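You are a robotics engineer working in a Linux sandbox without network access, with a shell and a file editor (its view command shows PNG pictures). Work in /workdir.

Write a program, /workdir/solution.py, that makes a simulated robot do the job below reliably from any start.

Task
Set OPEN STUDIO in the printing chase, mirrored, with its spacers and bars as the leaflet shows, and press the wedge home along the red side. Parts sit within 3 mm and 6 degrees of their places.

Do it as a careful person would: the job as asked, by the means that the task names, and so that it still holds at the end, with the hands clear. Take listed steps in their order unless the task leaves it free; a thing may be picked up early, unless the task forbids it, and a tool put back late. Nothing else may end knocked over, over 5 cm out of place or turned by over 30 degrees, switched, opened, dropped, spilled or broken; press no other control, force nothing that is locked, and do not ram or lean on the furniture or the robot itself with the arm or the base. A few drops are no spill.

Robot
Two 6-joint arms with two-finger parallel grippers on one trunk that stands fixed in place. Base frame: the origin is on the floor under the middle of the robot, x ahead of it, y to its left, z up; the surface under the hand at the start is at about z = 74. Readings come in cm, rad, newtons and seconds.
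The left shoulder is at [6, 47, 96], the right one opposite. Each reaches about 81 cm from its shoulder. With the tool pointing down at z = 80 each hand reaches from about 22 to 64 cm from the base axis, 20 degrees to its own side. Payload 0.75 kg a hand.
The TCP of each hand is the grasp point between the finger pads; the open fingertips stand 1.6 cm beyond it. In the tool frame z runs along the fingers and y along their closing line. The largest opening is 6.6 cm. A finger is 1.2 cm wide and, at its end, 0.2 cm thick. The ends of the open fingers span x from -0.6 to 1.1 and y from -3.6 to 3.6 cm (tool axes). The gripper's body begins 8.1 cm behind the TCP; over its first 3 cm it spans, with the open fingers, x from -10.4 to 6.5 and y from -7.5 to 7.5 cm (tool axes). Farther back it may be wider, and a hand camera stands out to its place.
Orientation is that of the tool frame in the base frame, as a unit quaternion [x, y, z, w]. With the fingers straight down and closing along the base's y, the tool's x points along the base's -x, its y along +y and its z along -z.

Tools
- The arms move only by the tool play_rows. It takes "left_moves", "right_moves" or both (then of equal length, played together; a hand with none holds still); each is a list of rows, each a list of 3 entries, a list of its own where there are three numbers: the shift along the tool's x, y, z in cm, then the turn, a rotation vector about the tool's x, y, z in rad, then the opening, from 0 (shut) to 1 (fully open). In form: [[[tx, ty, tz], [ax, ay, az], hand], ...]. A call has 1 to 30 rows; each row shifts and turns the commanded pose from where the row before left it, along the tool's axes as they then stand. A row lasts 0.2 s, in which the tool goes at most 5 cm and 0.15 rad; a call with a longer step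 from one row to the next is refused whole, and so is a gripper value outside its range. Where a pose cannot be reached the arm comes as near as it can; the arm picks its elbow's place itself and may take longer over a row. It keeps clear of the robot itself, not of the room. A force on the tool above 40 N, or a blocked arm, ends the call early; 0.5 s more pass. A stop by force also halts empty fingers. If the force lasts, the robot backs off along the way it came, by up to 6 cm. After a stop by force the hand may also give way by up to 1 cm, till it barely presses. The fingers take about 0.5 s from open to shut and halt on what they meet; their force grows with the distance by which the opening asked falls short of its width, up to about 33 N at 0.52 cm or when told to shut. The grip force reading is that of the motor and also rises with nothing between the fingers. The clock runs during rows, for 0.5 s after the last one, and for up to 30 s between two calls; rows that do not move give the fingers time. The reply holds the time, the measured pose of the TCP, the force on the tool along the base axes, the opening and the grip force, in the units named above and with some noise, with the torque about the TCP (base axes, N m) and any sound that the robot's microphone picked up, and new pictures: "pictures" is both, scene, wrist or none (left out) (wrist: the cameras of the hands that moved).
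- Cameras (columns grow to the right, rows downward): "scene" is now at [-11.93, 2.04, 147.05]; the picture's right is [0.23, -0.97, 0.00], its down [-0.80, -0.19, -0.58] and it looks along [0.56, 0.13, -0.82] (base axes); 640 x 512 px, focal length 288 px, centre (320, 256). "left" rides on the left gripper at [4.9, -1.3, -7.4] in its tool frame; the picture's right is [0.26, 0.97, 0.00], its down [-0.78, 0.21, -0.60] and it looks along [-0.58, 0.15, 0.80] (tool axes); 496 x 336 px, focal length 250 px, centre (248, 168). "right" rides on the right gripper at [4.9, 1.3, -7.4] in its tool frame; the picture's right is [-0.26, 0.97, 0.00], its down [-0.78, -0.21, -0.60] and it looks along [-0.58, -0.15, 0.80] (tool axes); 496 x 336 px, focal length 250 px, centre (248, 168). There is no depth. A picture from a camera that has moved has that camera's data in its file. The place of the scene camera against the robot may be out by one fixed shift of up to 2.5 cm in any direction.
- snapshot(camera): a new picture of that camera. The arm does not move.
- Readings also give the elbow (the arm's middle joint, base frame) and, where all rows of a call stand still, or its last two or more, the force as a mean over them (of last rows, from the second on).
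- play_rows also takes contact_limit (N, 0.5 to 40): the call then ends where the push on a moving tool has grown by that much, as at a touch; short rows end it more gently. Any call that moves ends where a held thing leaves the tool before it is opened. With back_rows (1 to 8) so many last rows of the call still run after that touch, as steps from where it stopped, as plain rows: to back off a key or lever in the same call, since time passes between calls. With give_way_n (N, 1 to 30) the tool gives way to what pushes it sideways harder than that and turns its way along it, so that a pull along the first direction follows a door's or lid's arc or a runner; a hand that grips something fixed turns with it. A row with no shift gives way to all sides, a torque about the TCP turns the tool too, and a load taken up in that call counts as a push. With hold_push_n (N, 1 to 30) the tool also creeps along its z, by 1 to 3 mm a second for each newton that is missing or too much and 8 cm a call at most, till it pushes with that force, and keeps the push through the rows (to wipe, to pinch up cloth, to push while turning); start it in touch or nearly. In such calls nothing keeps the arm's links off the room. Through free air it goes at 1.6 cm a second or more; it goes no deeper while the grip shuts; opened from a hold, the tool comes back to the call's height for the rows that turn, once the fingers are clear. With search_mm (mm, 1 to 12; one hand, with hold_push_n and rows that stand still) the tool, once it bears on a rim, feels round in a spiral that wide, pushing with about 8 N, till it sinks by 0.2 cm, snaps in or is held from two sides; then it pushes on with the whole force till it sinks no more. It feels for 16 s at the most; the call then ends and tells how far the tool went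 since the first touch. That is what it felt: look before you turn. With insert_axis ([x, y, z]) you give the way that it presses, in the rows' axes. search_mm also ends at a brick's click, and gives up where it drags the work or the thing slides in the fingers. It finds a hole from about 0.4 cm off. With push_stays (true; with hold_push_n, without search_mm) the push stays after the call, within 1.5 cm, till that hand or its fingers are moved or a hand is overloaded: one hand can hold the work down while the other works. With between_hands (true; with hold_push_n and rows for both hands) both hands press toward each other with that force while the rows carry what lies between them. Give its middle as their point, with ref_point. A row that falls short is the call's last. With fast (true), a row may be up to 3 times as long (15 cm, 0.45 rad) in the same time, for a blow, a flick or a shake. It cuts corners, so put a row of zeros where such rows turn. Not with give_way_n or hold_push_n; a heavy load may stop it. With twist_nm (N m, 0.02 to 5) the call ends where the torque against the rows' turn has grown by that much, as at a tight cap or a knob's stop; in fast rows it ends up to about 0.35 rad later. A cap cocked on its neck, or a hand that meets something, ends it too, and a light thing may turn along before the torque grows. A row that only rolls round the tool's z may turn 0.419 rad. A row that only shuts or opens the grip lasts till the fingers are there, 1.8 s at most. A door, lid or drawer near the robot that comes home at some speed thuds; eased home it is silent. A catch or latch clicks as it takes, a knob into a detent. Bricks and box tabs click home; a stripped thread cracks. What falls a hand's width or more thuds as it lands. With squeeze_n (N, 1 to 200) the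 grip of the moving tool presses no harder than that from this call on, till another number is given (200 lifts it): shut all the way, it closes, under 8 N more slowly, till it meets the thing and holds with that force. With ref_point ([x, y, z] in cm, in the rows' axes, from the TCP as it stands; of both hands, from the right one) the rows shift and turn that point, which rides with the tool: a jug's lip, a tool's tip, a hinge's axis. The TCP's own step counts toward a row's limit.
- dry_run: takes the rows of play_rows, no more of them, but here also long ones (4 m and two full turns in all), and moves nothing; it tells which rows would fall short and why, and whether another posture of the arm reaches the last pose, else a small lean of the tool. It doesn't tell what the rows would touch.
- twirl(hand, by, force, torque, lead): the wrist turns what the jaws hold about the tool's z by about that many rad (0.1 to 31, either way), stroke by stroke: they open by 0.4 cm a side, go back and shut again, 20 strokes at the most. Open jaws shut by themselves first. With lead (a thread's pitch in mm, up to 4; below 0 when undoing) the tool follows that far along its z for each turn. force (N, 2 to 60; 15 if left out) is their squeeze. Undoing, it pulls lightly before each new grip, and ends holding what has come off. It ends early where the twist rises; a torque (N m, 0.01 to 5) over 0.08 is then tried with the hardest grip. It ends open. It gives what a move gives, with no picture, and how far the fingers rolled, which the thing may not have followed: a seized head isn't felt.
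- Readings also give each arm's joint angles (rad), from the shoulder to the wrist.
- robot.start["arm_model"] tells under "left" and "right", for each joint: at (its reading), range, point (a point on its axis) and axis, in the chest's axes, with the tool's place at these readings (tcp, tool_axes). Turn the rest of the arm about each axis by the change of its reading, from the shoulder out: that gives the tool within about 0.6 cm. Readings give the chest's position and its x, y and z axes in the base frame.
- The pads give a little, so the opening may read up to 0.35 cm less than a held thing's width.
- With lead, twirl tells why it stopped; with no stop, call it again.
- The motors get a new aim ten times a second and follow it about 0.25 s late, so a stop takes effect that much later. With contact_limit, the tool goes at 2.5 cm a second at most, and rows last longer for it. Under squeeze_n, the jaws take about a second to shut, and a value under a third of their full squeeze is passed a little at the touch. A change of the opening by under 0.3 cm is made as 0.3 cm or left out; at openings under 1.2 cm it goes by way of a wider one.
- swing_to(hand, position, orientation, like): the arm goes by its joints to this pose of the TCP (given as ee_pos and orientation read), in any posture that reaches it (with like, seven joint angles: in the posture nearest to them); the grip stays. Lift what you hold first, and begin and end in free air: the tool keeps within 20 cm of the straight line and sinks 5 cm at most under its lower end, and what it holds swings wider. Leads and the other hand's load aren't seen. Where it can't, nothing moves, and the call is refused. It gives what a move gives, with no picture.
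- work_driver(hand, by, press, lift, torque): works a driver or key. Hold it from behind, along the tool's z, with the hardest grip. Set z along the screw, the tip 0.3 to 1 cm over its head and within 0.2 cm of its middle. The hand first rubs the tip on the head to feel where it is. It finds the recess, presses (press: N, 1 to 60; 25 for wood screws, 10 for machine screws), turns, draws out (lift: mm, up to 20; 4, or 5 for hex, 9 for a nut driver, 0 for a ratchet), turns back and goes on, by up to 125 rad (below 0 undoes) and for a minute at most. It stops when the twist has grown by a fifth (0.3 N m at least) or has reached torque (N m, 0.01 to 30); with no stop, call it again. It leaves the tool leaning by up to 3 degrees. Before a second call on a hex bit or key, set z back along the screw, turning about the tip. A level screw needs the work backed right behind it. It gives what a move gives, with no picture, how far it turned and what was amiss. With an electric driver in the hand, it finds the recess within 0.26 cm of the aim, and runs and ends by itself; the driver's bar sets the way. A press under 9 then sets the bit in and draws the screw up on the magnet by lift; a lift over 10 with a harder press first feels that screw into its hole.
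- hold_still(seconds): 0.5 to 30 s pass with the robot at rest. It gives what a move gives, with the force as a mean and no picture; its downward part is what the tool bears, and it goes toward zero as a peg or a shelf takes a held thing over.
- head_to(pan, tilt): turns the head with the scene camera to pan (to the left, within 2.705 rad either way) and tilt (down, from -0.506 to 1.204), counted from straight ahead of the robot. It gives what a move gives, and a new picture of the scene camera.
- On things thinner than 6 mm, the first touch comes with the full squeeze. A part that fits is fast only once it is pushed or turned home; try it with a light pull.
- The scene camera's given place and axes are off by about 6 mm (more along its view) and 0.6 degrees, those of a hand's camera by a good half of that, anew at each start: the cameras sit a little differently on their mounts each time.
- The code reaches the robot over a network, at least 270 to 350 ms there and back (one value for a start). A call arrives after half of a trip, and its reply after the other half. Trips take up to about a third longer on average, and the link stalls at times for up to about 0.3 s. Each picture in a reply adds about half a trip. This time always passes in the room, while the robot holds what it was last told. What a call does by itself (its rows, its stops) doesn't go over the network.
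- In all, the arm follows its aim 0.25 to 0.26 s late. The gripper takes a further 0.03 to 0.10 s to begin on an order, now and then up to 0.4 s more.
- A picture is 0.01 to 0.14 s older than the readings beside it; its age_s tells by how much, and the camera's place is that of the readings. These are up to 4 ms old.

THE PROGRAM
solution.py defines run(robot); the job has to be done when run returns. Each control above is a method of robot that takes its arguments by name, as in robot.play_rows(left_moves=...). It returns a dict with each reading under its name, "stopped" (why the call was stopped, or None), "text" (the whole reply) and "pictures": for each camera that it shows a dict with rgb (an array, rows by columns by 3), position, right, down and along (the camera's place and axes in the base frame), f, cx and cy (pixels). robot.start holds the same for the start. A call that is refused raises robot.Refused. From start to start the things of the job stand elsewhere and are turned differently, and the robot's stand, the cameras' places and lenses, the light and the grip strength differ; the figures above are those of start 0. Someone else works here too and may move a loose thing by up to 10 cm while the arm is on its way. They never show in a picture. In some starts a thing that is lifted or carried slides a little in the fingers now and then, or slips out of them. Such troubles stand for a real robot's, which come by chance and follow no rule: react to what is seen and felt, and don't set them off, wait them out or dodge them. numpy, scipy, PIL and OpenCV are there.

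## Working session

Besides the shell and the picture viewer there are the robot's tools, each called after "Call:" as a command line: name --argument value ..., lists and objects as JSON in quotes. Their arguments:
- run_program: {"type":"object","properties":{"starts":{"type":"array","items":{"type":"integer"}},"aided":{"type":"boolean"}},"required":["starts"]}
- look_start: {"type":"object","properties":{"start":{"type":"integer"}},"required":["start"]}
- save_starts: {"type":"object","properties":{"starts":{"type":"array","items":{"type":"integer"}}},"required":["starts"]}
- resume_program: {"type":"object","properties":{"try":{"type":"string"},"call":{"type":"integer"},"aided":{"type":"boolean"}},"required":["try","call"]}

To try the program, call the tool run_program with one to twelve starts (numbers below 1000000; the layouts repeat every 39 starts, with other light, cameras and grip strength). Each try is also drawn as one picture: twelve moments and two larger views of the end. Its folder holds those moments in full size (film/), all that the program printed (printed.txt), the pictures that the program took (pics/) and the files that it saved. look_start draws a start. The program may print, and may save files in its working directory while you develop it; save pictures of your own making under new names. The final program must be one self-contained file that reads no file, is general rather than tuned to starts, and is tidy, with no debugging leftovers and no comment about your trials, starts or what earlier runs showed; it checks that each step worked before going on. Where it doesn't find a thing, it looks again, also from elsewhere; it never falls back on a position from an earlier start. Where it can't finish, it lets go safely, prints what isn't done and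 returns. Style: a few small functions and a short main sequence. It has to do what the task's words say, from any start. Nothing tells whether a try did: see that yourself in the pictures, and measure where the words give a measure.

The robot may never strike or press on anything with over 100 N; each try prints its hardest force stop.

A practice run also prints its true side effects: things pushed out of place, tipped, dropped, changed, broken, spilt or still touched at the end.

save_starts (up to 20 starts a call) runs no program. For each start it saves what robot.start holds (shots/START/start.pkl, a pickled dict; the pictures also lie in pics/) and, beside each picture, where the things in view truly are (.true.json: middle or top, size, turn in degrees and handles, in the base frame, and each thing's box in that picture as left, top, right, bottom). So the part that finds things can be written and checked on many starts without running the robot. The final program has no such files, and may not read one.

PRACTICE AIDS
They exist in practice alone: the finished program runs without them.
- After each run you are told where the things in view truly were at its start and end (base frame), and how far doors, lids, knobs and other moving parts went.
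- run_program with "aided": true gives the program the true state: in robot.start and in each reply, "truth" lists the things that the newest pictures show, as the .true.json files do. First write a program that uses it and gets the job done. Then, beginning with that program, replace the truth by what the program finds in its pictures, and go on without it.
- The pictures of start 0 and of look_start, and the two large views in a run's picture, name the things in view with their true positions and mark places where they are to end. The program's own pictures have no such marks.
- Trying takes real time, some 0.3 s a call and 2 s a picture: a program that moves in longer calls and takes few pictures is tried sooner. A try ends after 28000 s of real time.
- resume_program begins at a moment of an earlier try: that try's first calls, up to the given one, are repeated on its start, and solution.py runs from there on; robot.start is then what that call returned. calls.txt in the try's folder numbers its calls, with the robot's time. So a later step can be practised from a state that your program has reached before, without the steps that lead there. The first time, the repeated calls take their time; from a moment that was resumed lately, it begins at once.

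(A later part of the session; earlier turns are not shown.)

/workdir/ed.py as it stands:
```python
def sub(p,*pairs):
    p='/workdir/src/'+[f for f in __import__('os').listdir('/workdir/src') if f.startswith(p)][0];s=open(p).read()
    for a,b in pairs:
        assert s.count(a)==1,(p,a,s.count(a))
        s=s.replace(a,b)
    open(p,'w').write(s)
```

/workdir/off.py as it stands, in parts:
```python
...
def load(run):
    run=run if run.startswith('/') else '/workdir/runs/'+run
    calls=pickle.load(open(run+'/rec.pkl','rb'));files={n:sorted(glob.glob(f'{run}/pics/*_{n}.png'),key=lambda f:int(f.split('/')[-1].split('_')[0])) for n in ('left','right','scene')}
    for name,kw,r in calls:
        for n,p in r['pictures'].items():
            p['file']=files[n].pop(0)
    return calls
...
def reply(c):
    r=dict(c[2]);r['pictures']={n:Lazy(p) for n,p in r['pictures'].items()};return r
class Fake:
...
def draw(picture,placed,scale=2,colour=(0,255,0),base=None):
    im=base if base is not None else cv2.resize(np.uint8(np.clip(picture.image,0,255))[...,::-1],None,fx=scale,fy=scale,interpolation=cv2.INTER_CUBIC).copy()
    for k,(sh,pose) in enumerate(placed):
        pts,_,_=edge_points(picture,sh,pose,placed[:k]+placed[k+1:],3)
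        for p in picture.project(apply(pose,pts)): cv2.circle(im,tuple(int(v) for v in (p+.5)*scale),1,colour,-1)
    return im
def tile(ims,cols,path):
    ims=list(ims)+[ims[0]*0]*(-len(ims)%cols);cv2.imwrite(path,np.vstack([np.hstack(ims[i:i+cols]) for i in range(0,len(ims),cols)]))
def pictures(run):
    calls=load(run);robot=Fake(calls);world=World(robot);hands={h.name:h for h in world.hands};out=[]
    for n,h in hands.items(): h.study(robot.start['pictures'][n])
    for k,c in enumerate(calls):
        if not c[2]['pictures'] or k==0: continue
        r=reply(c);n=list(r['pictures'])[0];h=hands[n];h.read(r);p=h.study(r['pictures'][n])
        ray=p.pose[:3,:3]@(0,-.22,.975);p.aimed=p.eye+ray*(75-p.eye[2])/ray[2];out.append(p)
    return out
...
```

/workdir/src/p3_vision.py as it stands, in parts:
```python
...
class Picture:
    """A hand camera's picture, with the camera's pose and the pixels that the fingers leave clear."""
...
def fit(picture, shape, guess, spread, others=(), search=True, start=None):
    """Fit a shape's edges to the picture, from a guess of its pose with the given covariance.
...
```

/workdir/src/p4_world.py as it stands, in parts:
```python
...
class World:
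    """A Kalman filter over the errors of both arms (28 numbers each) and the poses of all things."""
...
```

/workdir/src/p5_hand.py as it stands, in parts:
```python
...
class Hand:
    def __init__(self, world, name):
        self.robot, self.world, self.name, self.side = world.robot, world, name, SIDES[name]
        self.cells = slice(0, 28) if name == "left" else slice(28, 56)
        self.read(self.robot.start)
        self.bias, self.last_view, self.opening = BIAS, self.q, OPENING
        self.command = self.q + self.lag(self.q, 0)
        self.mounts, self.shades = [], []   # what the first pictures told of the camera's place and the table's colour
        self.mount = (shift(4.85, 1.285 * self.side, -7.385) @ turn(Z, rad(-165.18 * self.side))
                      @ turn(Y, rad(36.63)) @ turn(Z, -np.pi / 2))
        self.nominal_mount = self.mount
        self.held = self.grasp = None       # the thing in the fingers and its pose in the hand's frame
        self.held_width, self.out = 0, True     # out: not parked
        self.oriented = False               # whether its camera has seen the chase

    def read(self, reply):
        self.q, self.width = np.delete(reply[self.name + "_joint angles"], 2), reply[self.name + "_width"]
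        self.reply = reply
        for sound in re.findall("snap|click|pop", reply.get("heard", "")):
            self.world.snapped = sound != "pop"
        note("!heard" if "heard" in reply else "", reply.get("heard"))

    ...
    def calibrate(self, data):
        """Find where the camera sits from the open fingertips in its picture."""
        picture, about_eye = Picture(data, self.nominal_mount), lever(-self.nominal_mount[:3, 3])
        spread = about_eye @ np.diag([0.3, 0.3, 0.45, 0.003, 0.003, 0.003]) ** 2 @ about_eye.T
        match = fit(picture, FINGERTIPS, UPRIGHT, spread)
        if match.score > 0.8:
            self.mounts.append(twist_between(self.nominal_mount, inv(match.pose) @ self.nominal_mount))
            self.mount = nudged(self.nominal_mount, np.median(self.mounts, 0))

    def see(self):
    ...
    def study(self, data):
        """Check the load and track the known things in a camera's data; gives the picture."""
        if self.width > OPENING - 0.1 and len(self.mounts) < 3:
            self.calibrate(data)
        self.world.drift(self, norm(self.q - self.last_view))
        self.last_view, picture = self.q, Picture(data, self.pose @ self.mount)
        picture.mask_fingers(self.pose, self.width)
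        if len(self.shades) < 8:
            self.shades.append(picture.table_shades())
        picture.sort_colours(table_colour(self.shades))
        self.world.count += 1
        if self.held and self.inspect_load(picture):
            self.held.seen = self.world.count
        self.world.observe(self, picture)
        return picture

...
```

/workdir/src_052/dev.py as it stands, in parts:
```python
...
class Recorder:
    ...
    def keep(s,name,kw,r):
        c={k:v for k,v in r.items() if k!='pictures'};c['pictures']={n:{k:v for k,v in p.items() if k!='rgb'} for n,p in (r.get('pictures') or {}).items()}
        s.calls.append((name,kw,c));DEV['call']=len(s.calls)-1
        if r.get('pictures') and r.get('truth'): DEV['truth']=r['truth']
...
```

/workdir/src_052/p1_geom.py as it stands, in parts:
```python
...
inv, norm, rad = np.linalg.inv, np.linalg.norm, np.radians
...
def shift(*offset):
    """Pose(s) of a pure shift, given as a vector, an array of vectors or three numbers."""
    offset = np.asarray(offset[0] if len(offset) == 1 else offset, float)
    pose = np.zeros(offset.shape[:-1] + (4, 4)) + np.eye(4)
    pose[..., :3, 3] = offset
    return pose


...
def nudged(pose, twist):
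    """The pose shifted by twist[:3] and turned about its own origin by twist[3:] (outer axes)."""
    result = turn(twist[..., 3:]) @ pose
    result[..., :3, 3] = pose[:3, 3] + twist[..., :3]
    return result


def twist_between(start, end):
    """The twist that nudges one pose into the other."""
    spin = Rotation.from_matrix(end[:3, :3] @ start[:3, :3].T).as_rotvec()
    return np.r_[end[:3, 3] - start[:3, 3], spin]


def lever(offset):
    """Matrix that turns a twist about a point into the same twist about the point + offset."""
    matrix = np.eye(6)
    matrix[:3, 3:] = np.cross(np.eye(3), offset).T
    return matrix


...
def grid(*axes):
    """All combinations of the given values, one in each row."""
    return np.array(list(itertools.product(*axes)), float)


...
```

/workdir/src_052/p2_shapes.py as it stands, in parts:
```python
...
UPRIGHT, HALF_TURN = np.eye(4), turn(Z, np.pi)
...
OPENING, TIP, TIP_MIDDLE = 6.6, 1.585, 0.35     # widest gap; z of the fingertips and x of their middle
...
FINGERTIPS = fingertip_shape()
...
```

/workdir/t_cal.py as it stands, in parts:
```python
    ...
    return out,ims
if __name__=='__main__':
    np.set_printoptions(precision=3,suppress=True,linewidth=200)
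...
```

View /workdir/v/a.png

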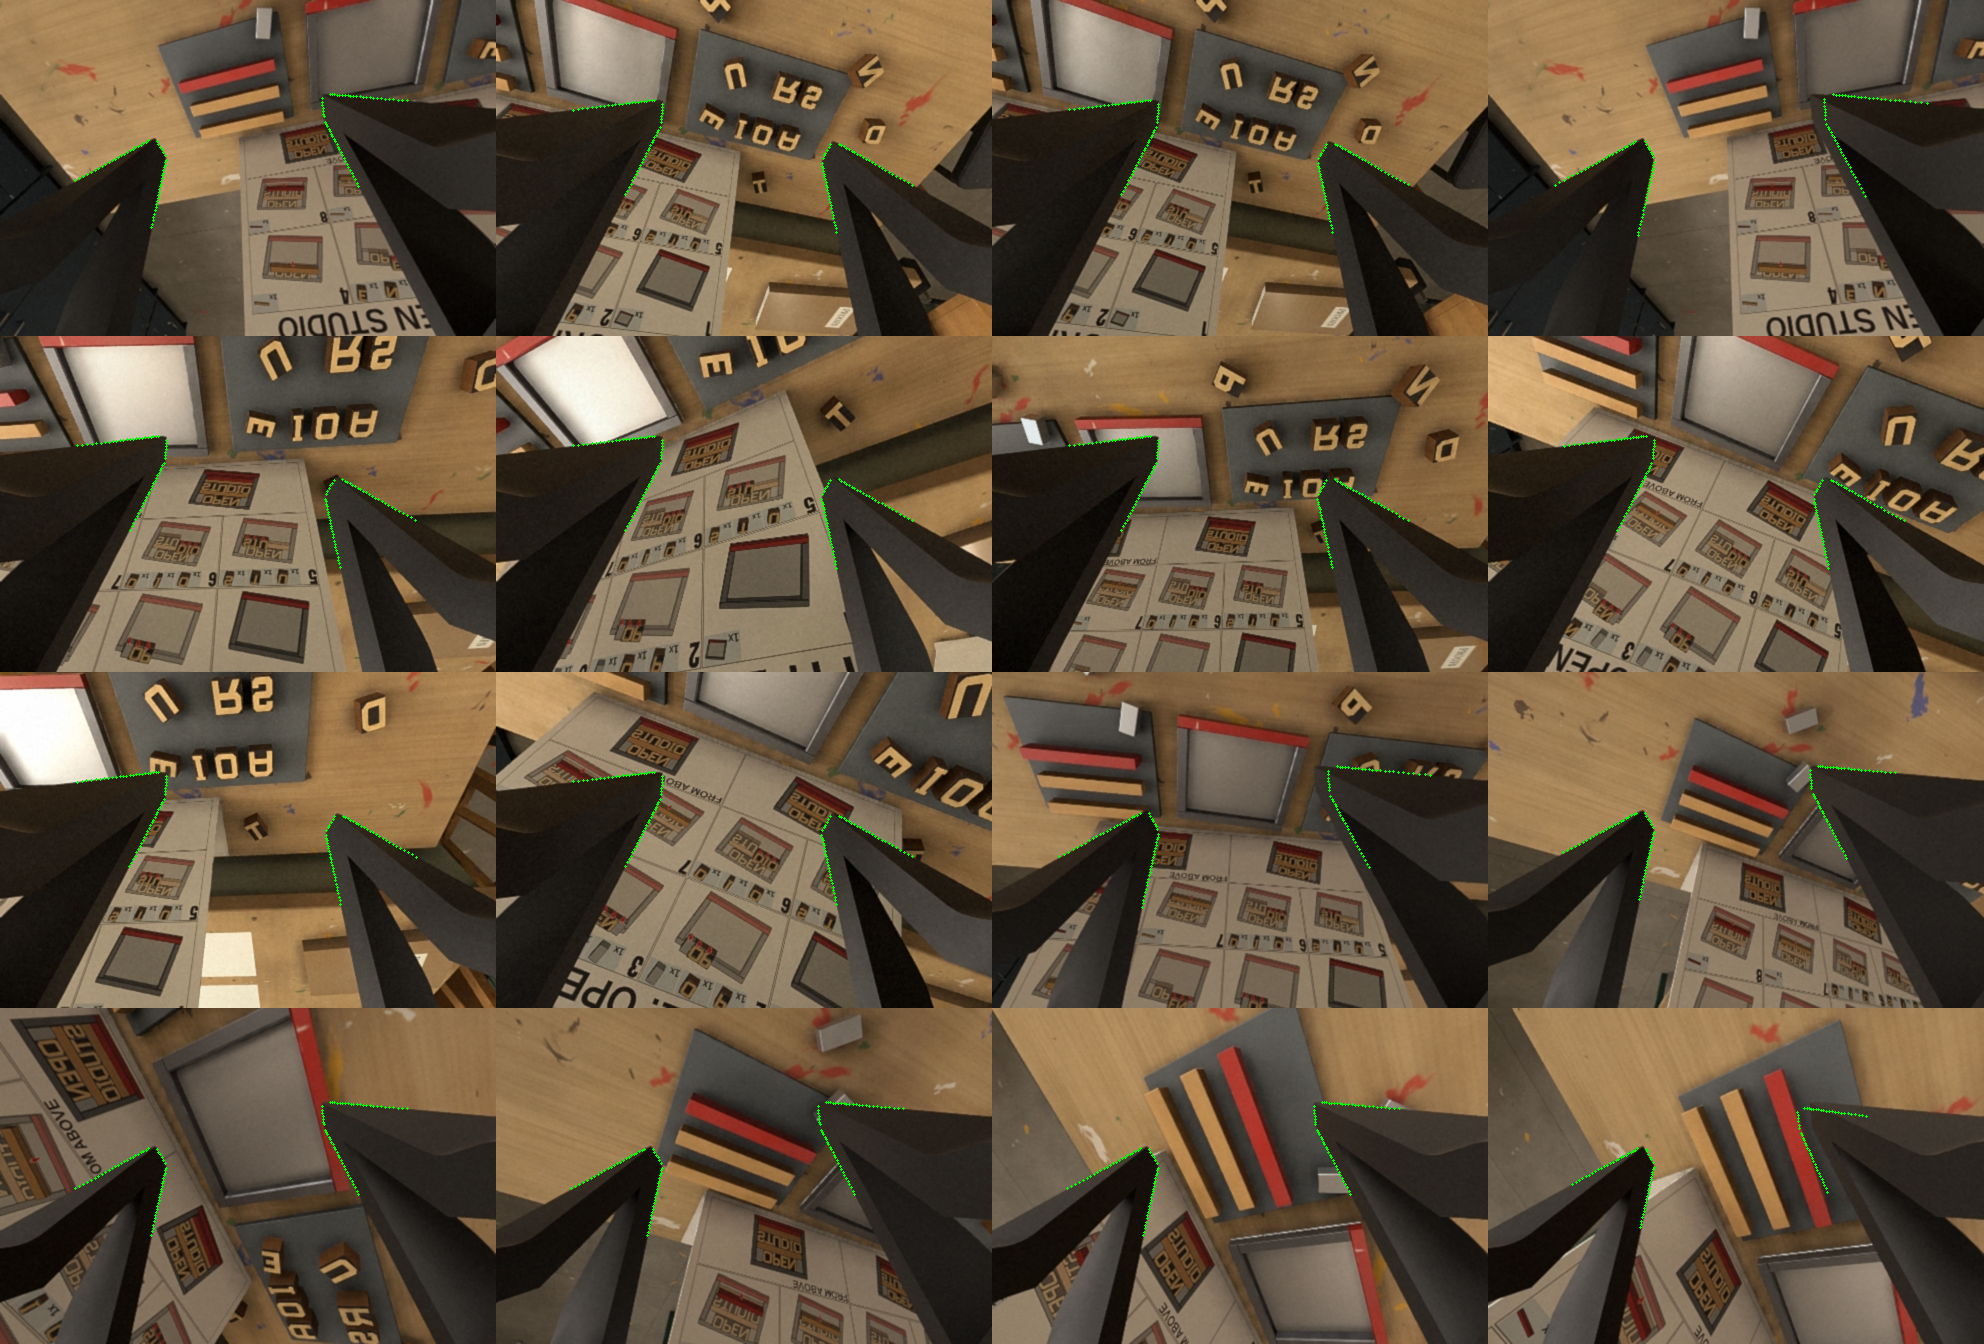

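```bash
cd /workdir && export OMP_NUM_THREADS=1 && cat src/dev.py | sed -n 1,90p; cat > t_cal2.py <<'E'
from off import *
import sys,os,multiprocessing as mp
def datas(run,n=8):
    calls=load(run);out={'left':[],'right':[]}
    for k,c in enumerate(calls[:300]):
        for nm in c[2]['pictures']:
            if nm=='scene' or len(out[nm])>=n: continue
            r=reply(c)
            if r[nm+'_width']<OPENING-0.1: continue
            out[nm].append(r['pictures'][nm])
    return World(Fake(calls)),out
def work(run):
  try:
    world,D=datas(run);res=[]
    for h in world.hands:
        N=h.nominal_mount;ae=lever(-N[:3,3]);spread=ae@np.diag([0.3,0.3,0.45,0.003,0.003,0.003])**2@ae.T
        P=[Picture(d,N) for d in D[h.name]]
        tw=lambda m:twist_between(N,inv(m.pose)@N)
        single=[[fit(p,FINGERTIPS,UPRIGHT,spread) for _ in range(4)] for p in P]
        allm=sorted([m for s in single for m in s],key=lambda m:-m.score)
        ref=np.median([tw(m) for m in allm[:9]],0)
        old=[];ms=[];cur=np.zeros(6)
        for s in single:
            if len(ms)<3 and s[0].score>0.8: ms.append(tw(s[0]));cur=np.median(ms,0)
            old.append(norm((cur-ref)[:3]))
        new=[];mount=N
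        for k in range(min(5,len(P))):
            starts=[m.pose for m in single[k]]+[N@inv(mount)]
            trials=[[fit(p,FINGERTIPS,UPRIGHT,spread,search=False,start=s) for p in P[:k+1]] for s in starts]
            best=max(trials,key=lambda t:sum(m.score for m in t))
            good=[tw(m) for m in best if m.score>0.8]
            if good: mount=nudged(N,np.median(good,0))
            new.append(norm((twist_between(N,mount)-ref)[:3]))
        bad=np.mean([norm((tw(m)-ref)[:3])>0.15 for m in allm])
        res.append((run,h.name,np.round(old[:5],2),np.round(new,2),round(bad,2),ref[:3].round(2),round(allm[8].score,2)))
    return res
  except Exception as e: return [(run,repr(e))]
if __name__=='__main__':
    runs=[os.path.basename(r) for p in sys.argv[1:] for r in sorted(glob.glob(f'runs/{p}*')) if os.path.exists(r+'/rec.pkl')]
    n=0
    with mp.Pool(2) as pool:
        for res in pool.imap(work,runs):
            for r in res:
                n+=1
                if len(r)<3 or max(r[2].max(),r[3].max())>0.1: print(*r,flush=True)
    print(n)
E
time timeout 560 python3 t_cal2.py 054 053 052 050 047 045
```

```text
# ---- development harness
import pickle, time, traceback
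np.set_printoptions(precision=2,suppress=True,linewidth=200)
LOG=[];DEV={'call':0,'truth':[],'world':None}
def fmt(a):
    if isinstance(a,Thing): return f'{a.kind}#{a.slot}'
    if isinstance(a,Hand): return a.name
    if isinstance(a,Match): return f'[s{a.score:.2f} n{a.count} {fmt(a.pose)}]'
    if isinstance(a,np.ndarray) and a.shape==(4,4): return f'({a[0,3]:.2f},{a[1,3]:.2f},{a[2,3]:.2f} y{np.degrees(heading(a)):.1f} t{np.degrees(np.arccos(np.clip(a[2,2],-1,1))):.1f})'
    if isinstance(a,(float,np.floating)): return f'{a:.2f}'
    return str(a)
def note(*a):
    if a[0]=='': return
    LOG.append(f"{DEV['call']:4d} "+' '.join(fmt(x) for x in a))
    if a[0] in ('!failed','!trouble','!dropped','!cut short','!earlier','!resync') and sum(l[4:]==LOG[-1][4:] for l in LOG)<2: print(LOG[-1][:110])
def kind_of(t):
    n=t['name']
    if n.startswith('letter'): return n.split()[1].upper()
    if n=='furniture board': return 'bar board' if t['size'][0]<20 else 'letter board'
    return {'printing chase':'chase','metal spacer':'spacer','spacing bar':'bar','locking wedge':'wedge','forme leaflet':'leaflet'}.get(n,n)
class Recorder:
    def __init__(s,robot): s.robot,s.start,s.Refused,s.calls=robot,robot.start,robot.Refused,[];s.keep('start',{},robot.start)
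    def keep(s,name,kw,r):
        c={k:v for k,v in r.items() if k!='pictures'};c['pictures']={n:{k:v for k,v in p.items() if k!='rgb'} for n,p in (r.get('pictures') or {}).items()}
        s.calls.append((name,kw,c));DEV['call']=len(s.calls)-1
        if r.get('pictures') and r.get('truth'): DEV['truth']=r['truth']
    def __getattr__(s,name):
        def f(**kw):
            r=getattr(s.robot,name)(**kw);s.keep(name,kw,r);return r
        return f
_run=globals().get('run')
def run(robot):
    rec=Recorder(robot);t=time.time()
    try: _run(rec)
    except Exception: print(traceback.format_exc()[-1200:])
    finally:
        print(f'calls {len(rec.calls)} pics {sum(bool(c[2]["pictures"]) for c in rec.calls)} real {time.time()-t:.0f}s cpu {time.process_time():.0f}s clock {rec.calls[-1][2]["clock"]:.0f}')
        open('log.txt','w').write('\n'.join(LOG)+'\n');pickle.dump(rec.calls,open('rec.pkl','wb'));pickle.dump(SNAPS,open('snaps.pkl','wb'));pickle.dump(CHECKS,open('checks.pkl','wb'))
def all_truth(calls):
    T={}
    for c in calls:
        for t in c[2].get('truth') or []: T[(t['name'],tuple(t['centre']))]=t
    return list(T.values())
def compare(world,truth):
    """rigid-align estimates with truth"""
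    pairs=[]
    for th in world.things:
        c=[t for t in truth if kind_of(t)==th.kind]
        if c: pairs.append((th,min(c,key=lambda t:norm(np.array(t['centre'])-th.position))))
    A=np.array([th.position for th,t in pairs if th.kind!='leaflet']);B=np.array([t['centre'] for th,t in pairs if th.kind!='leaflet'])
    w=np.ones(len(A))
    for _ in range(4):
        a,b=np.average(A,0,w),np.average(B,0,w);H=((A-a)[:,:2]*w[:,None]).T@(B-b)[:,:2];ang=np.arctan2(H[0,1]-H[1,0],H[0,0]+H[1,1])
        M=shift(b[0],b[1],0)@turn(Z,ang)@shift(-a[0],-a[1],0);w=1/(1+(norm(apply(M,A)-B,axis=1)/.3)**2)
    out=[]
    for th,t in pairs:
        P=M@th.pose;e=P[:3,3]-t['centre'];per=180 if len(th.shape.alike)>1 else 360
        dy=(np.degrees(heading(P))-t['yaw']+per/2)%per-per/2;tilt=np.degrees(np.arccos(np.clip(P[2,2],-1,1)));tilt=min(tilt,180-tilt) if th.kind in('spacer','bar') else tilt
        dt=tilt-t['tilt'];dt=(dt+45)%90-45 if th.kind=='bar' else dt
        out.append((th,e,dy,dt))
    return M,out,[kind_of(t) for t in truth if not any(t is u for _,u in pairs)]
def compare_now(world,calls):
    truth=all_truth(calls)
    if not truth: return
    M,out,missing=compare(world,truth);print(fmt(M),'missing',missing,[k for k in FLAT_KINDS+('A','R') if not world.all(k)],'rms',np.round(np.sqrt(np.median([e**2 for _,e,_,_ in out],0)),2))
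    for th,e,dy,dt in out:
        if norm(e)>.8 or (th.kind!='spacer' and (abs(dy)>6 or abs(dt)>8)) or th.misses: print('   ',fmt(th),np.round(e,2),f'{dy:.1f} {dt:.1f} flat{th.flat:d} m{th.misses} s{th.sightings} d{th.detail:.1f} r{th.rating:.2f}')
def true_misfit(kind,slot):
    T=DEV['truth'];c=[t for t in T if kind_of(t)=='chase'];P=[t for t in T if kind_of(t)==kind]
    if c: DEV['chase']=c[0]
    if not P or 'chase' not in DEV: return 'n/a'
    c=DEV['chase'];C=shift(*c['centre'])@turn(Z,rad(c['yaw']));t=min(P,key=lambda t:norm(apply(C,slot[:3,3])-t['centre']))
    d=apply(inv(C),t['centre'])-slot[:3,3]
    return f"true({d[0]:.1f},{d[1]:.1f},{d[2]:.1f} y{(t['yaw']-c['yaw']+90)%180-90:.0f} t{t['tilt']}) ch{c['centre'][:2]}{c['yaw']:.0f}"
SNAPS=[];CHECKS={}
def checkpoint(world):
    CHECKS[DEV['call']]=pickle.dumps(([dict(t.__dict__) for t in world.things],{k:[t.slot for t in v] if k=='forme' else v for k,v in world.__dict__.items() if k not in('things','hands','focus','robot')},[{k:v for k,v in h.__dict__.items() if k not in('world','held','robot','reply')} for h in world.hands]))
def restore(robot,blob):
    T,W,H=pickle.loads(blob);w=World(robot);w.__dict__.update(W)
    for d in T: t=Thing(d['kind'],d['pose'],d['slot']);t.__dict__.update(d);w.things.append(t)
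    w.forme=[[t for t in w.things if t.slot==k][0] for k in w.forme]
    for h,d in zip(w.hands,H): h.shades=[d['wood']]*8 if 'wood' in d else [];h.__dict__.update(d);h.shades=[a if np.ndim(a)==2 else np.tile(a,(300,1)) for a in h.shades];h.robot=robot;h.read(robot.start)
    return w
_study=Hand.study
def study(s,data):
    before=[(t.kind,t.slot,t.pose.copy(),t.held,t.placed) for t in s.world.things];g=s.grasp if s.held else None;hp=s.pose
    p=_study(s,data)
    SNAPS.append(dict(call=DEV['call'],hand=s.name,hand_before=hp,hand_pose=s.pose,mount=s.mount,width=s.width,wood=table_colour(s.shades),before=before,grasp_before=g,grasp=s.grasp if s.held else None,things=[(t.kind,t.slot,t.pose.copy(),t.held,t.placed) for t in s.world.things]))
    return p
Hand.study=study
054_start277 right [0.74 0.01 0.   0.   0.  ] [0.01 0.01 0.01 0.   0.  ] 0.09 [ 0.5   0.4  -0.37] 1.0
054_start281 right [0.   0.38 0.   0.   0.  ] [0. 0. 0. 0. 0.] 0.41 [-0.12  0.27  0.19] 1.0
052_start213 right [0.36 0.36 0.01 0.   0.01] [0.36 0.36 0.01 0.   0.  ] 0.25 [ 0.15 -0.2  -0.26] 1.0
052_start216 right [0.71 0.71 0.71 0.71 0.71] [0.71 0.71 0.   0.   0.  ] 0.25 [ 0.02  0.42 -0.24] 0.96
052_start219 right [0.   0.38 0.02 0.02 0.02] [0.   0.01 0.   0.   0.  ] 0.25 [ 0.23  0.27 -0.15] 0.91
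144
real	1m37.939s
user	3m3.334s
sys	0m4.715s
```

```bash
cd /workdir && export OMP_NUM_THREADS=1 && cat > t_cal3.py <<'E'
from t_cal2 import *
ims=[]
for run,ref in (('052_start213',(0.15,-0.2,-0.26)),('052_start216',(0.02,0.42,-0.24)),('052_start219',(0.23,0.27,-0.15)),('054_start277',(.5,.4,-.37))):
    world,D=datas(run);h=world.hands[1]
    N=h.nominal_mount;ae=lever(-N[:3,3]);spread=ae@np.diag([0.3,0.3,0.45,0.003,0.003,0.003])**2@ae.T
    tw=lambda m:twist_between(N,inv(m.pose)@N)
    P=[Picture(d,N) for d in D['right']]
    good=max([fit(p,FINGERTIPS,UPRIGHT,spread) for p in P],key=lambda m:m.score)
    for p in P[:3]:
        ms=[fit(p,FINGERTIPS,UPRIGHT,spread) for _ in range(8)]
        g=fit(p,FINGERTIPS,UPRIGHT,spread,search=False,start=good.pose)
        print(run,'true',round(g.score,2),[(round(m.score,2),round(norm((tw(m)-tw(good))[:3]),2)) for m in ms])
    ims.append(draw(P[0],[(FINGERTIPS,fit(P[0],FINGERTIPS,UPRIGHT,spread).pose)],2))
tile(ims,2,'v/a.png')
E
python3 t_cal3.py | sed 's/np.float64//g'
```

```text
052_start213 true 0.88 [((0.78), (0.94)), ((0.78), (0.94)), ((0.78), (0.94)), ((0.78), (0.94)), ((0.78), (0.94)), ((0.78), (0.94)), ((0.78), (0.94)), ((0.78), (0.94))]
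052_start213 true 0.88 [((0.77), (0.94)), ((0.77), (0.94)), ((0.77), (0.94)), ((0.77), (0.94)), ((0.77), (0.94)), ((0.77), (0.94)), ((0.77), (0.94)), ((0.77), (0.94))]
052_start213 true 1.0 [((1.0), (0.01)), ((1.0), (0.01)), ((1.0), (0.01)), ((1.0), (0.01)), ((1.0), (0.01)), ((1.0), (0.01)), ((1.0), (0.01)), ((1.0), (0.01))]
052_start216 true 0.95 [((0.85), (0.71)), ((0.86), (0.71)), ((0.86), (0.71)), ((0.86), (0.71)), ((0.86), (0.71)), ((0.86), (0.71)), ((0.86), (0.71)), ((0.86), (0.71))]
052_start216 true 0.93 [((0.86), (0.71)), ((0.86), (0.71)), ((0.85), (0.71)), ((0.86), (0.71)), ((0.84), (0.71)), ((0.86), (0.71)), ((0.86), (0.72)), ((0.84), (0.71))]
052_start216 true 0.96 [((0.96), (0.0)), ((0.96), (0.0)), ((0.96), (0.0)), ((0.96), (0.0)), ((0.96), (0.0)), ((0.96), (0.0)), ((0.96), (0.0)), ((0.96), (0.0))]
052_start219 true 0.95 [((0.95), (0.03)), ((0.83), (0.76)), ((0.95), (0.03)), ((0.95), (0.03)), ((0.83), (0.76)), ((0.84), (0.76)), ((0.84), (0.75)), ((0.95), (0.03))]
052_start219 true 0.95 [((0.82), (0.75)), ((0.82), (0.75)), ((0.95), (0.03)), ((0.82), (0.75)), ((0.95), (0.03)), ((0.82), (0.75)), ((0.94), (0.03)), ((0.95), (0.03))]
052_start219 true 0.98 [((0.98), (0.0)), ((0.98), (0.0)), ((0.98), (0.0)), ((0.98), (0.0)), ((0.98), (0.0)), ((0.98), (0.0)), ((0.98), (0.0)), ((0.98), (0.0))]
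054_start277 true 0.96 [((0.96), (0.01)), ((0.8), (0.73)), ((0.96), (0.01)), ((0.79), (0.73)), ((0.96), (0.01)), ((0.96), (0.01)), ((0.96), (0.01)), ((0.96), (0.01))]
054_start277 true 0.97 [((0.97), (0.01)), ((0.97), (0.01)), ((0.97), (0.01)), ((0.97), (0.01)), ((0.97), (0.01)), ((0.97), (0.01)), ((0.97), (0.01)), ((0.97), (0.01))]
054_start277 true 1.0 [((1.0), (0.0)), ((1.0), (0.0)), ((0.99), (0.0)), ((1.0), (0.0)), ((1.0), (0.0)), ((1.0), (0.0)), ((1.0), (0.0)), ((1.0), (0.0))]
```

View /workdir/v/a.png

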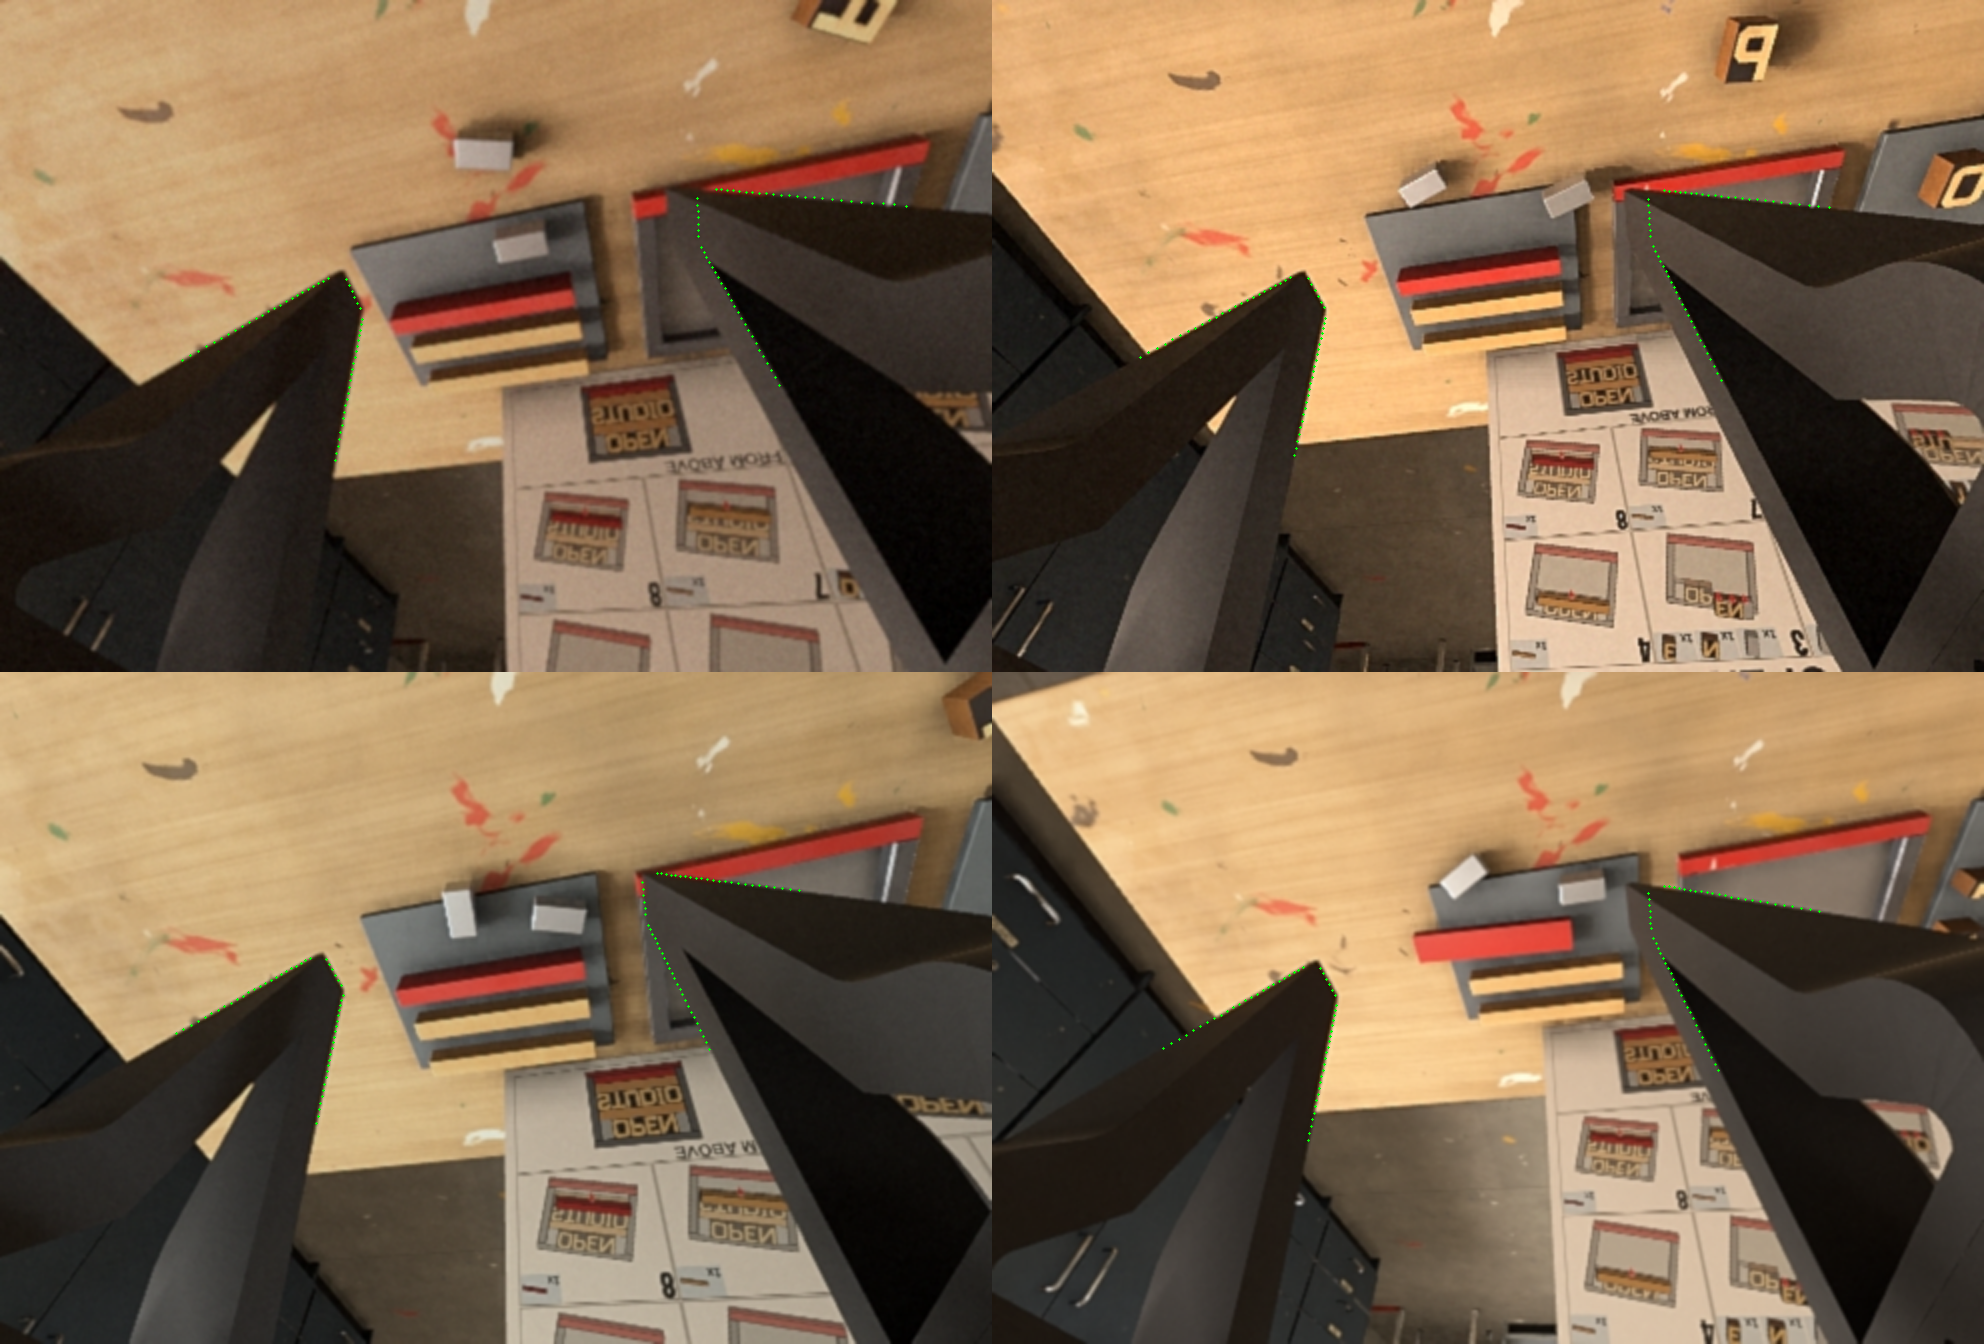

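```bash
cd /workdir && export OMP_NUM_THREADS=1 && cp -r src src_054 && cat > /tmp/e.py <<'E'
from ed import sub
sub('p5',('''        """Find where the camera sits from the open fingertips in its picture."""
        picture, about_eye = Picture(data, self.nominal_mount), lever(-self.nominal_mount[:3, 3])
        spread = about_eye @ np.diag([0.3, 0.3, 0.45, 0.003, 0.003, 0.003]) ** 2 @ about_eye.T
        match = fit(picture, FINGERTIPS, UPRIGHT, spread)
        if match.score > 0.8:
            self.mounts.append(twist_between(self.nominal_mount, inv(match.pose) @ self.nominal_mount))
            self.mount = nudged(self.nominal_mount, np.median(self.mounts, 0))
''','''        """Find where the camera sits from the open fingertips, as the place that best suits all its first pictures."""
        nominal, eye = self.nominal_mount, self.nominal_mount[:3, 3]
        self.samples.append(Picture(data, nominal))
        spread = lever(-eye) @ np.diag([0.3, 0.3, 0.45, 0.003, 0.003, 0.003]) ** 2 @ lever(-eye).T
        found = fit(self.samples[-1], FINGERTIPS, UPRIGHT, spread).pose
        sights = grid((0,), (-OPENING / 2, OPENING / 2), (TIP,)) - eye      # an inner edge may pass for the outline
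        starts = [shift(sight * share) @ found for sight in sights for share in np.linspace(-0.09, 0.09, 7)]
        trials = [[fit(picture, FINGERTIPS, UPRIGHT, spread, search=False, start=start) for picture in self.samples]
                  for start in (nominal @ inv(self.mount), *starts)]
        matches = max(trials, key=lambda matches: sum(match.score for match in matches))
        if twists := [twist_between(nominal, inv(match.pose) @ nominal) for match in matches if match.score > 0.8]:
            self.mount = nudged(nominal, np.median(twists, 0))
'''),
("len(self.mounts) < 3:","len(self.samples) < 6:"),
("self.mounts, self.shades = [], []   # what the first pictures told of the camera's place and the table's colour",
 "self.samples, self.shades = [], []  # the first pictures, for the camera's place and the table's colour"))
s=open('src/dev.py').read()
s=s.replace("if k not in('world','held','robot','reply')}","if k not in('world','held','robot','reply','samples')}").replace("h.robot=robot;h.read","h.robot=robot;h.samples=[None]*6;h.read")
open('src/dev.py','w').write(s)
E
PYTHONPATH=. python3 /tmp/e.py; grep -n "mounts" src/*.py; cat > t_cal4.py <<'E'
from t_cal2 import *
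def work(run):
    world,D=datas(run,10);res=[]
    for h in world.hands:
        N=h.nominal_mount;ae=lever(-N[:3,3]);spread=ae@np.diag([0.3,0.3,0.45,0.003,0.003,0.003])**2@ae.T
        tw=lambda m:twist_between(N,inv(m.pose)@N)
        allm=sorted([fit(Picture(d,N),FINGERTIPS,UPRIGHT,spread) for d in D[h.name]],key=lambda m:-m.score)
        ref=np.median([tw(m) for m in allm[:3]],0);new=[];t=time.time()
        for d in D[h.name][:6]:
            h.calibrate(d);new.append(norm((twist_between(N,h.mount)-ref)[:3]))
        res.append((run,h.name,np.round(new,2),round(allm[2].score,2),round(time.time()-t,1)))
    return res
if __name__=='__main__':
    runs=[os.path.basename(r) for p in sys.argv[1:] for r in sorted(glob.glob(f'runs/{p}*')) if os.path.exists(r+'/rec.pkl')]
    n=0
    with mp.Pool(2) as pool:
        for res in pool.imap(work,runs):
            for r in res:
                n+=1
                if r[2].max()>0.04 or n<3: print(*r,flush=True)
    print(n)
E
time timeout 570 python3 t_cal4.py 054 053 052 050 047 045 044 043 042
```

```text
src/p6_survey.py:97:        if not hand.mounts:
054_start273 left [0. 0. 0. 0. 0. 0.] 0.96 1.4
054_start273 right [0.   0.01 0.01 0.01 0.   0.  ] 1.0 1.5multiprocessing.pool.RemoteTraceback: 
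"""
Traceback (most recent call last):
  File "/workdir/t_cal4.py", line 11, in work
    res.append((run,h.name,np.round(new,2),round(allm[2].score,2),round(time.time()-t,1)))
                                                 ~~~~^^^
IndexError: list index out of range
"""

The above exception was the direct cause of the following exception:

Traceback (most recent call last):
  File "/workdir/t_cal4.py", line 17, in <module>
    for res in pool.imap(work,runs):
               ~~~~~~~~~^^^^^^^^^^^
IndexError: list index out of range

real	2m37.206s
user	5m5.126s
sys	0m2.156s
```

```bash
cd /workdir && cat src/p6_survey.py
```

```text
# ---------------------------------------------------------------- finding the things

TOPPLED = [turn(axis, angle) for axis in (Y, X) for angle in (np.pi / 2, -np.pi / 2)] + [turn(Y, np.pi)]


def look(world, point, distance, bearing=(-0.3, 0, 1), hands=None):
    """Have the nearest hand that can do so take a picture of a point; gives the hand and the picture."""
    point = np.array(point, float)
    for hand in hands or sorted(world.hands, key=lambda hand: norm(point - shoulder(hand.side)) - 12 * hand.out):
        pose = hand.aim(point, distance, np.array(bearing, float))
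        if pose is not None:
            hand.make_way()
            hand.opening = 0 if hand.held else OPENING
            try:
                hand.travel(pose)
            except NoWay:
                continue
            return hand, hand.see()
    return None, None


def scan(hand, picture, centre, kinds, toppled=False):
    """Take in all things of the given kinds that show round a point of a picture."""
    world = hand.world
    if any(kind in LETTER_WIDTH for kind in kinds):
        world.discover(hand, picture, spot_letters(picture, centre, 16))
    for kind in kinds:
        rests = TOPPLED * toppled if kind in LETTER_WIDTH else [UPRIGHT]
        rests = rests + {"wedge": TOPPLED[2:3], "spacer": TOPPLED[2:3] * toppled}.get(kind, [])
        for rest in rests * (world.lacks(kind) or kind in FLAT_KINDS):
            world.discover(hand, picture, spot_boxes(picture, kind, rest, centre, 26 if kind in FLAT_KINDS else 18))


def follow_forme(world, picture, around):
    """Find a chase that is too full to show its outline by the letters that are set in it."""
    spots, letters = spot_letters(picture, around, 16), [thing for thing in world.forme if thing.kind in LETTERS]

    def on_table(pose):
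        return shift(*pose[:2, 3], 0) @ turn(Z, heading(pose))

    def support(motion):
        return sum(kind == thing.kind and norm(apply(motion, thing.position)[:2] - pose[:2, 3]) < 1.2
                   for _, kind, pose in spots for thing in letters)
    motions = [on_table(pose @ flip) @ inv(on_table(thing.pose))
               for _, kind, pose in spots for thing in letters if kind == thing.kind for flip in thing.shape.alike]
    motion = max(motions, key=support, default=None)
    if motions and support(motion) >= max(3, len(letters) / 2):
        world.slide_chase(motion @ world.chase.pose, 1)


def find_chase(world, hand, around):
    """Find the chase from high up, so that this hand learns where it is in relation to it."""
    for offset in sorted(grid((0, -9, 7), (0, -12, 12), (0,)), key=norm):
        _, picture = look(world, around + offset, 36, (-0.45, -0.1 * hand.side, 1), [hand])
        if picture and not world.shown("chase"):
            follow_forme(world, picture, around + offset)
            scan(hand, picture, around + offset, ["chase"])
            world.observe(hand, picture)
        if picture and world.shown("chase"):
            hand.oriented = True
            return world.chase
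    raise Trouble(f"the {hand.name} hand does not find the chase")


def inspect(world, thing, bearing):
    """Look closely at a doubtful find; at a fallen letter from the side that shows its face or its foot."""
    thing.inspected, side = True, thing.pose[:3, 2] * (1, 1, 0)
    look(world, thing.position, 12 + 1.5 * thing.shape.radius, Z - side * np.sign(side[0]) if thing.fallen else bearing)


def search(world, kinds, around):
    """Look over the table, from a place outward and from several sides, till none of the kinds is lacking."""
    for thing in world.things:      # what is lacking may have been taken for another letter
        if thing.kind in LETTER_WIDTH:
            thing.detail = min(thing.detail, 8)
    sweeps = (((0, 0), (-0.3, 0, 1)), ((6, 6), (-0.1, 0.5, 1)), ((0, 6), (-0.1, -0.5, 1)), ((6, 0), (0.2, 0, 1)))
    stations = [(norm(point - around) + 14 * k, point, bearing, k > 0) for k, (offset, bearing) in enumerate(sweeps)
                for point in world.home[:3, 3] + grid(range(-17, 15, 10), range(-36, 48, 12), (0,)) + (*offset, 0)]
    stations = [(0, around, (-0.3, 0, 1), False)] + sorted(stations, key=lambda station: station[0])
    for _, point, bearing, toppled in stations[:60]:
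        hand, picture = look(world, point, 24, bearing)
        if picture:
            scan(hand, picture, point, kinds, toppled or sum(world.lacks(kind) for kind in kinds) == 1)
        for thing in world.things[:]:
            if thing.kind in kinds and world.lacks(thing.kind) and not (thing.sure or thing.misses or thing.inspected):
                inspect(world, thing, bearing)
        if not any(world.lacks(kind) for kind in kinds):
            return
    raise Trouble("not found: " + ", ".join(kind for kind in kinds if world.lacks(kind)))


def survey(world):
    """Find the chase with both hands, then the boards beside it and everything that goes into it."""
    for hand in world.hands:
        if not hand.mounts:
            hand.see()
    for hand, board, kinds in zip(world.hands, BOARDS, (LETTERS, PARTS)):
        known = world.all("chase")
        chase = find_chase(world, hand, known[0].position if known else np.array([49, 8, TABLE]))
        if not world.all("leaflet"):
            behind = shift(chase.position + (15, 0, 14)) @ turn(Z, -np.pi / 2)
            world.add("leaflet", behind, [2.5, 2.5, 0.01, 0.001, 0.001, 0.04])
        middle = chase.position - 21 * hand.side * Y
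        for point, distance in ((middle - 2 * X, 34), (chase.position, 24), (middle - 2 * X, 27)):
            _, picture = look(world, point, distance, (-0.45, -0.2 * hand.side, 1), [hand])
            if picture and not any(thing.sure for thing in world.all(board)):
                scan(hand, picture, middle, [board])
        world.home = chase.pose
        search(world, kinds, middle)
    world.home = world.chase.pose
    return True
```

```bash
cd /workdir && export OMP_NUM_THREADS=1 && sed -i 's/if not hand.mounts:/if not hand.samples:/' src/p6_survey.py && sed -i "s/        res.append((run,h.name,np.round(new,2)/        if len(allm)>2: res.append((run,h.name,np.round(new,2)/; s/\[:6\]:/[1:7]:/" t_cal4.py && time timeout 575 python3 t_cal4.py 054 053 052 050 047 045 044 043
```

```text
054_start273 left [0.   0.01 0.01 0.01 0.01 0.01] 0.96 1.8
054_start273 right [0.01 0.01 0.   0.   0.   0.  ] 1.0 1.7
191
real	3m35.959s
user	6m50.973s
sys	0m6.480s
```

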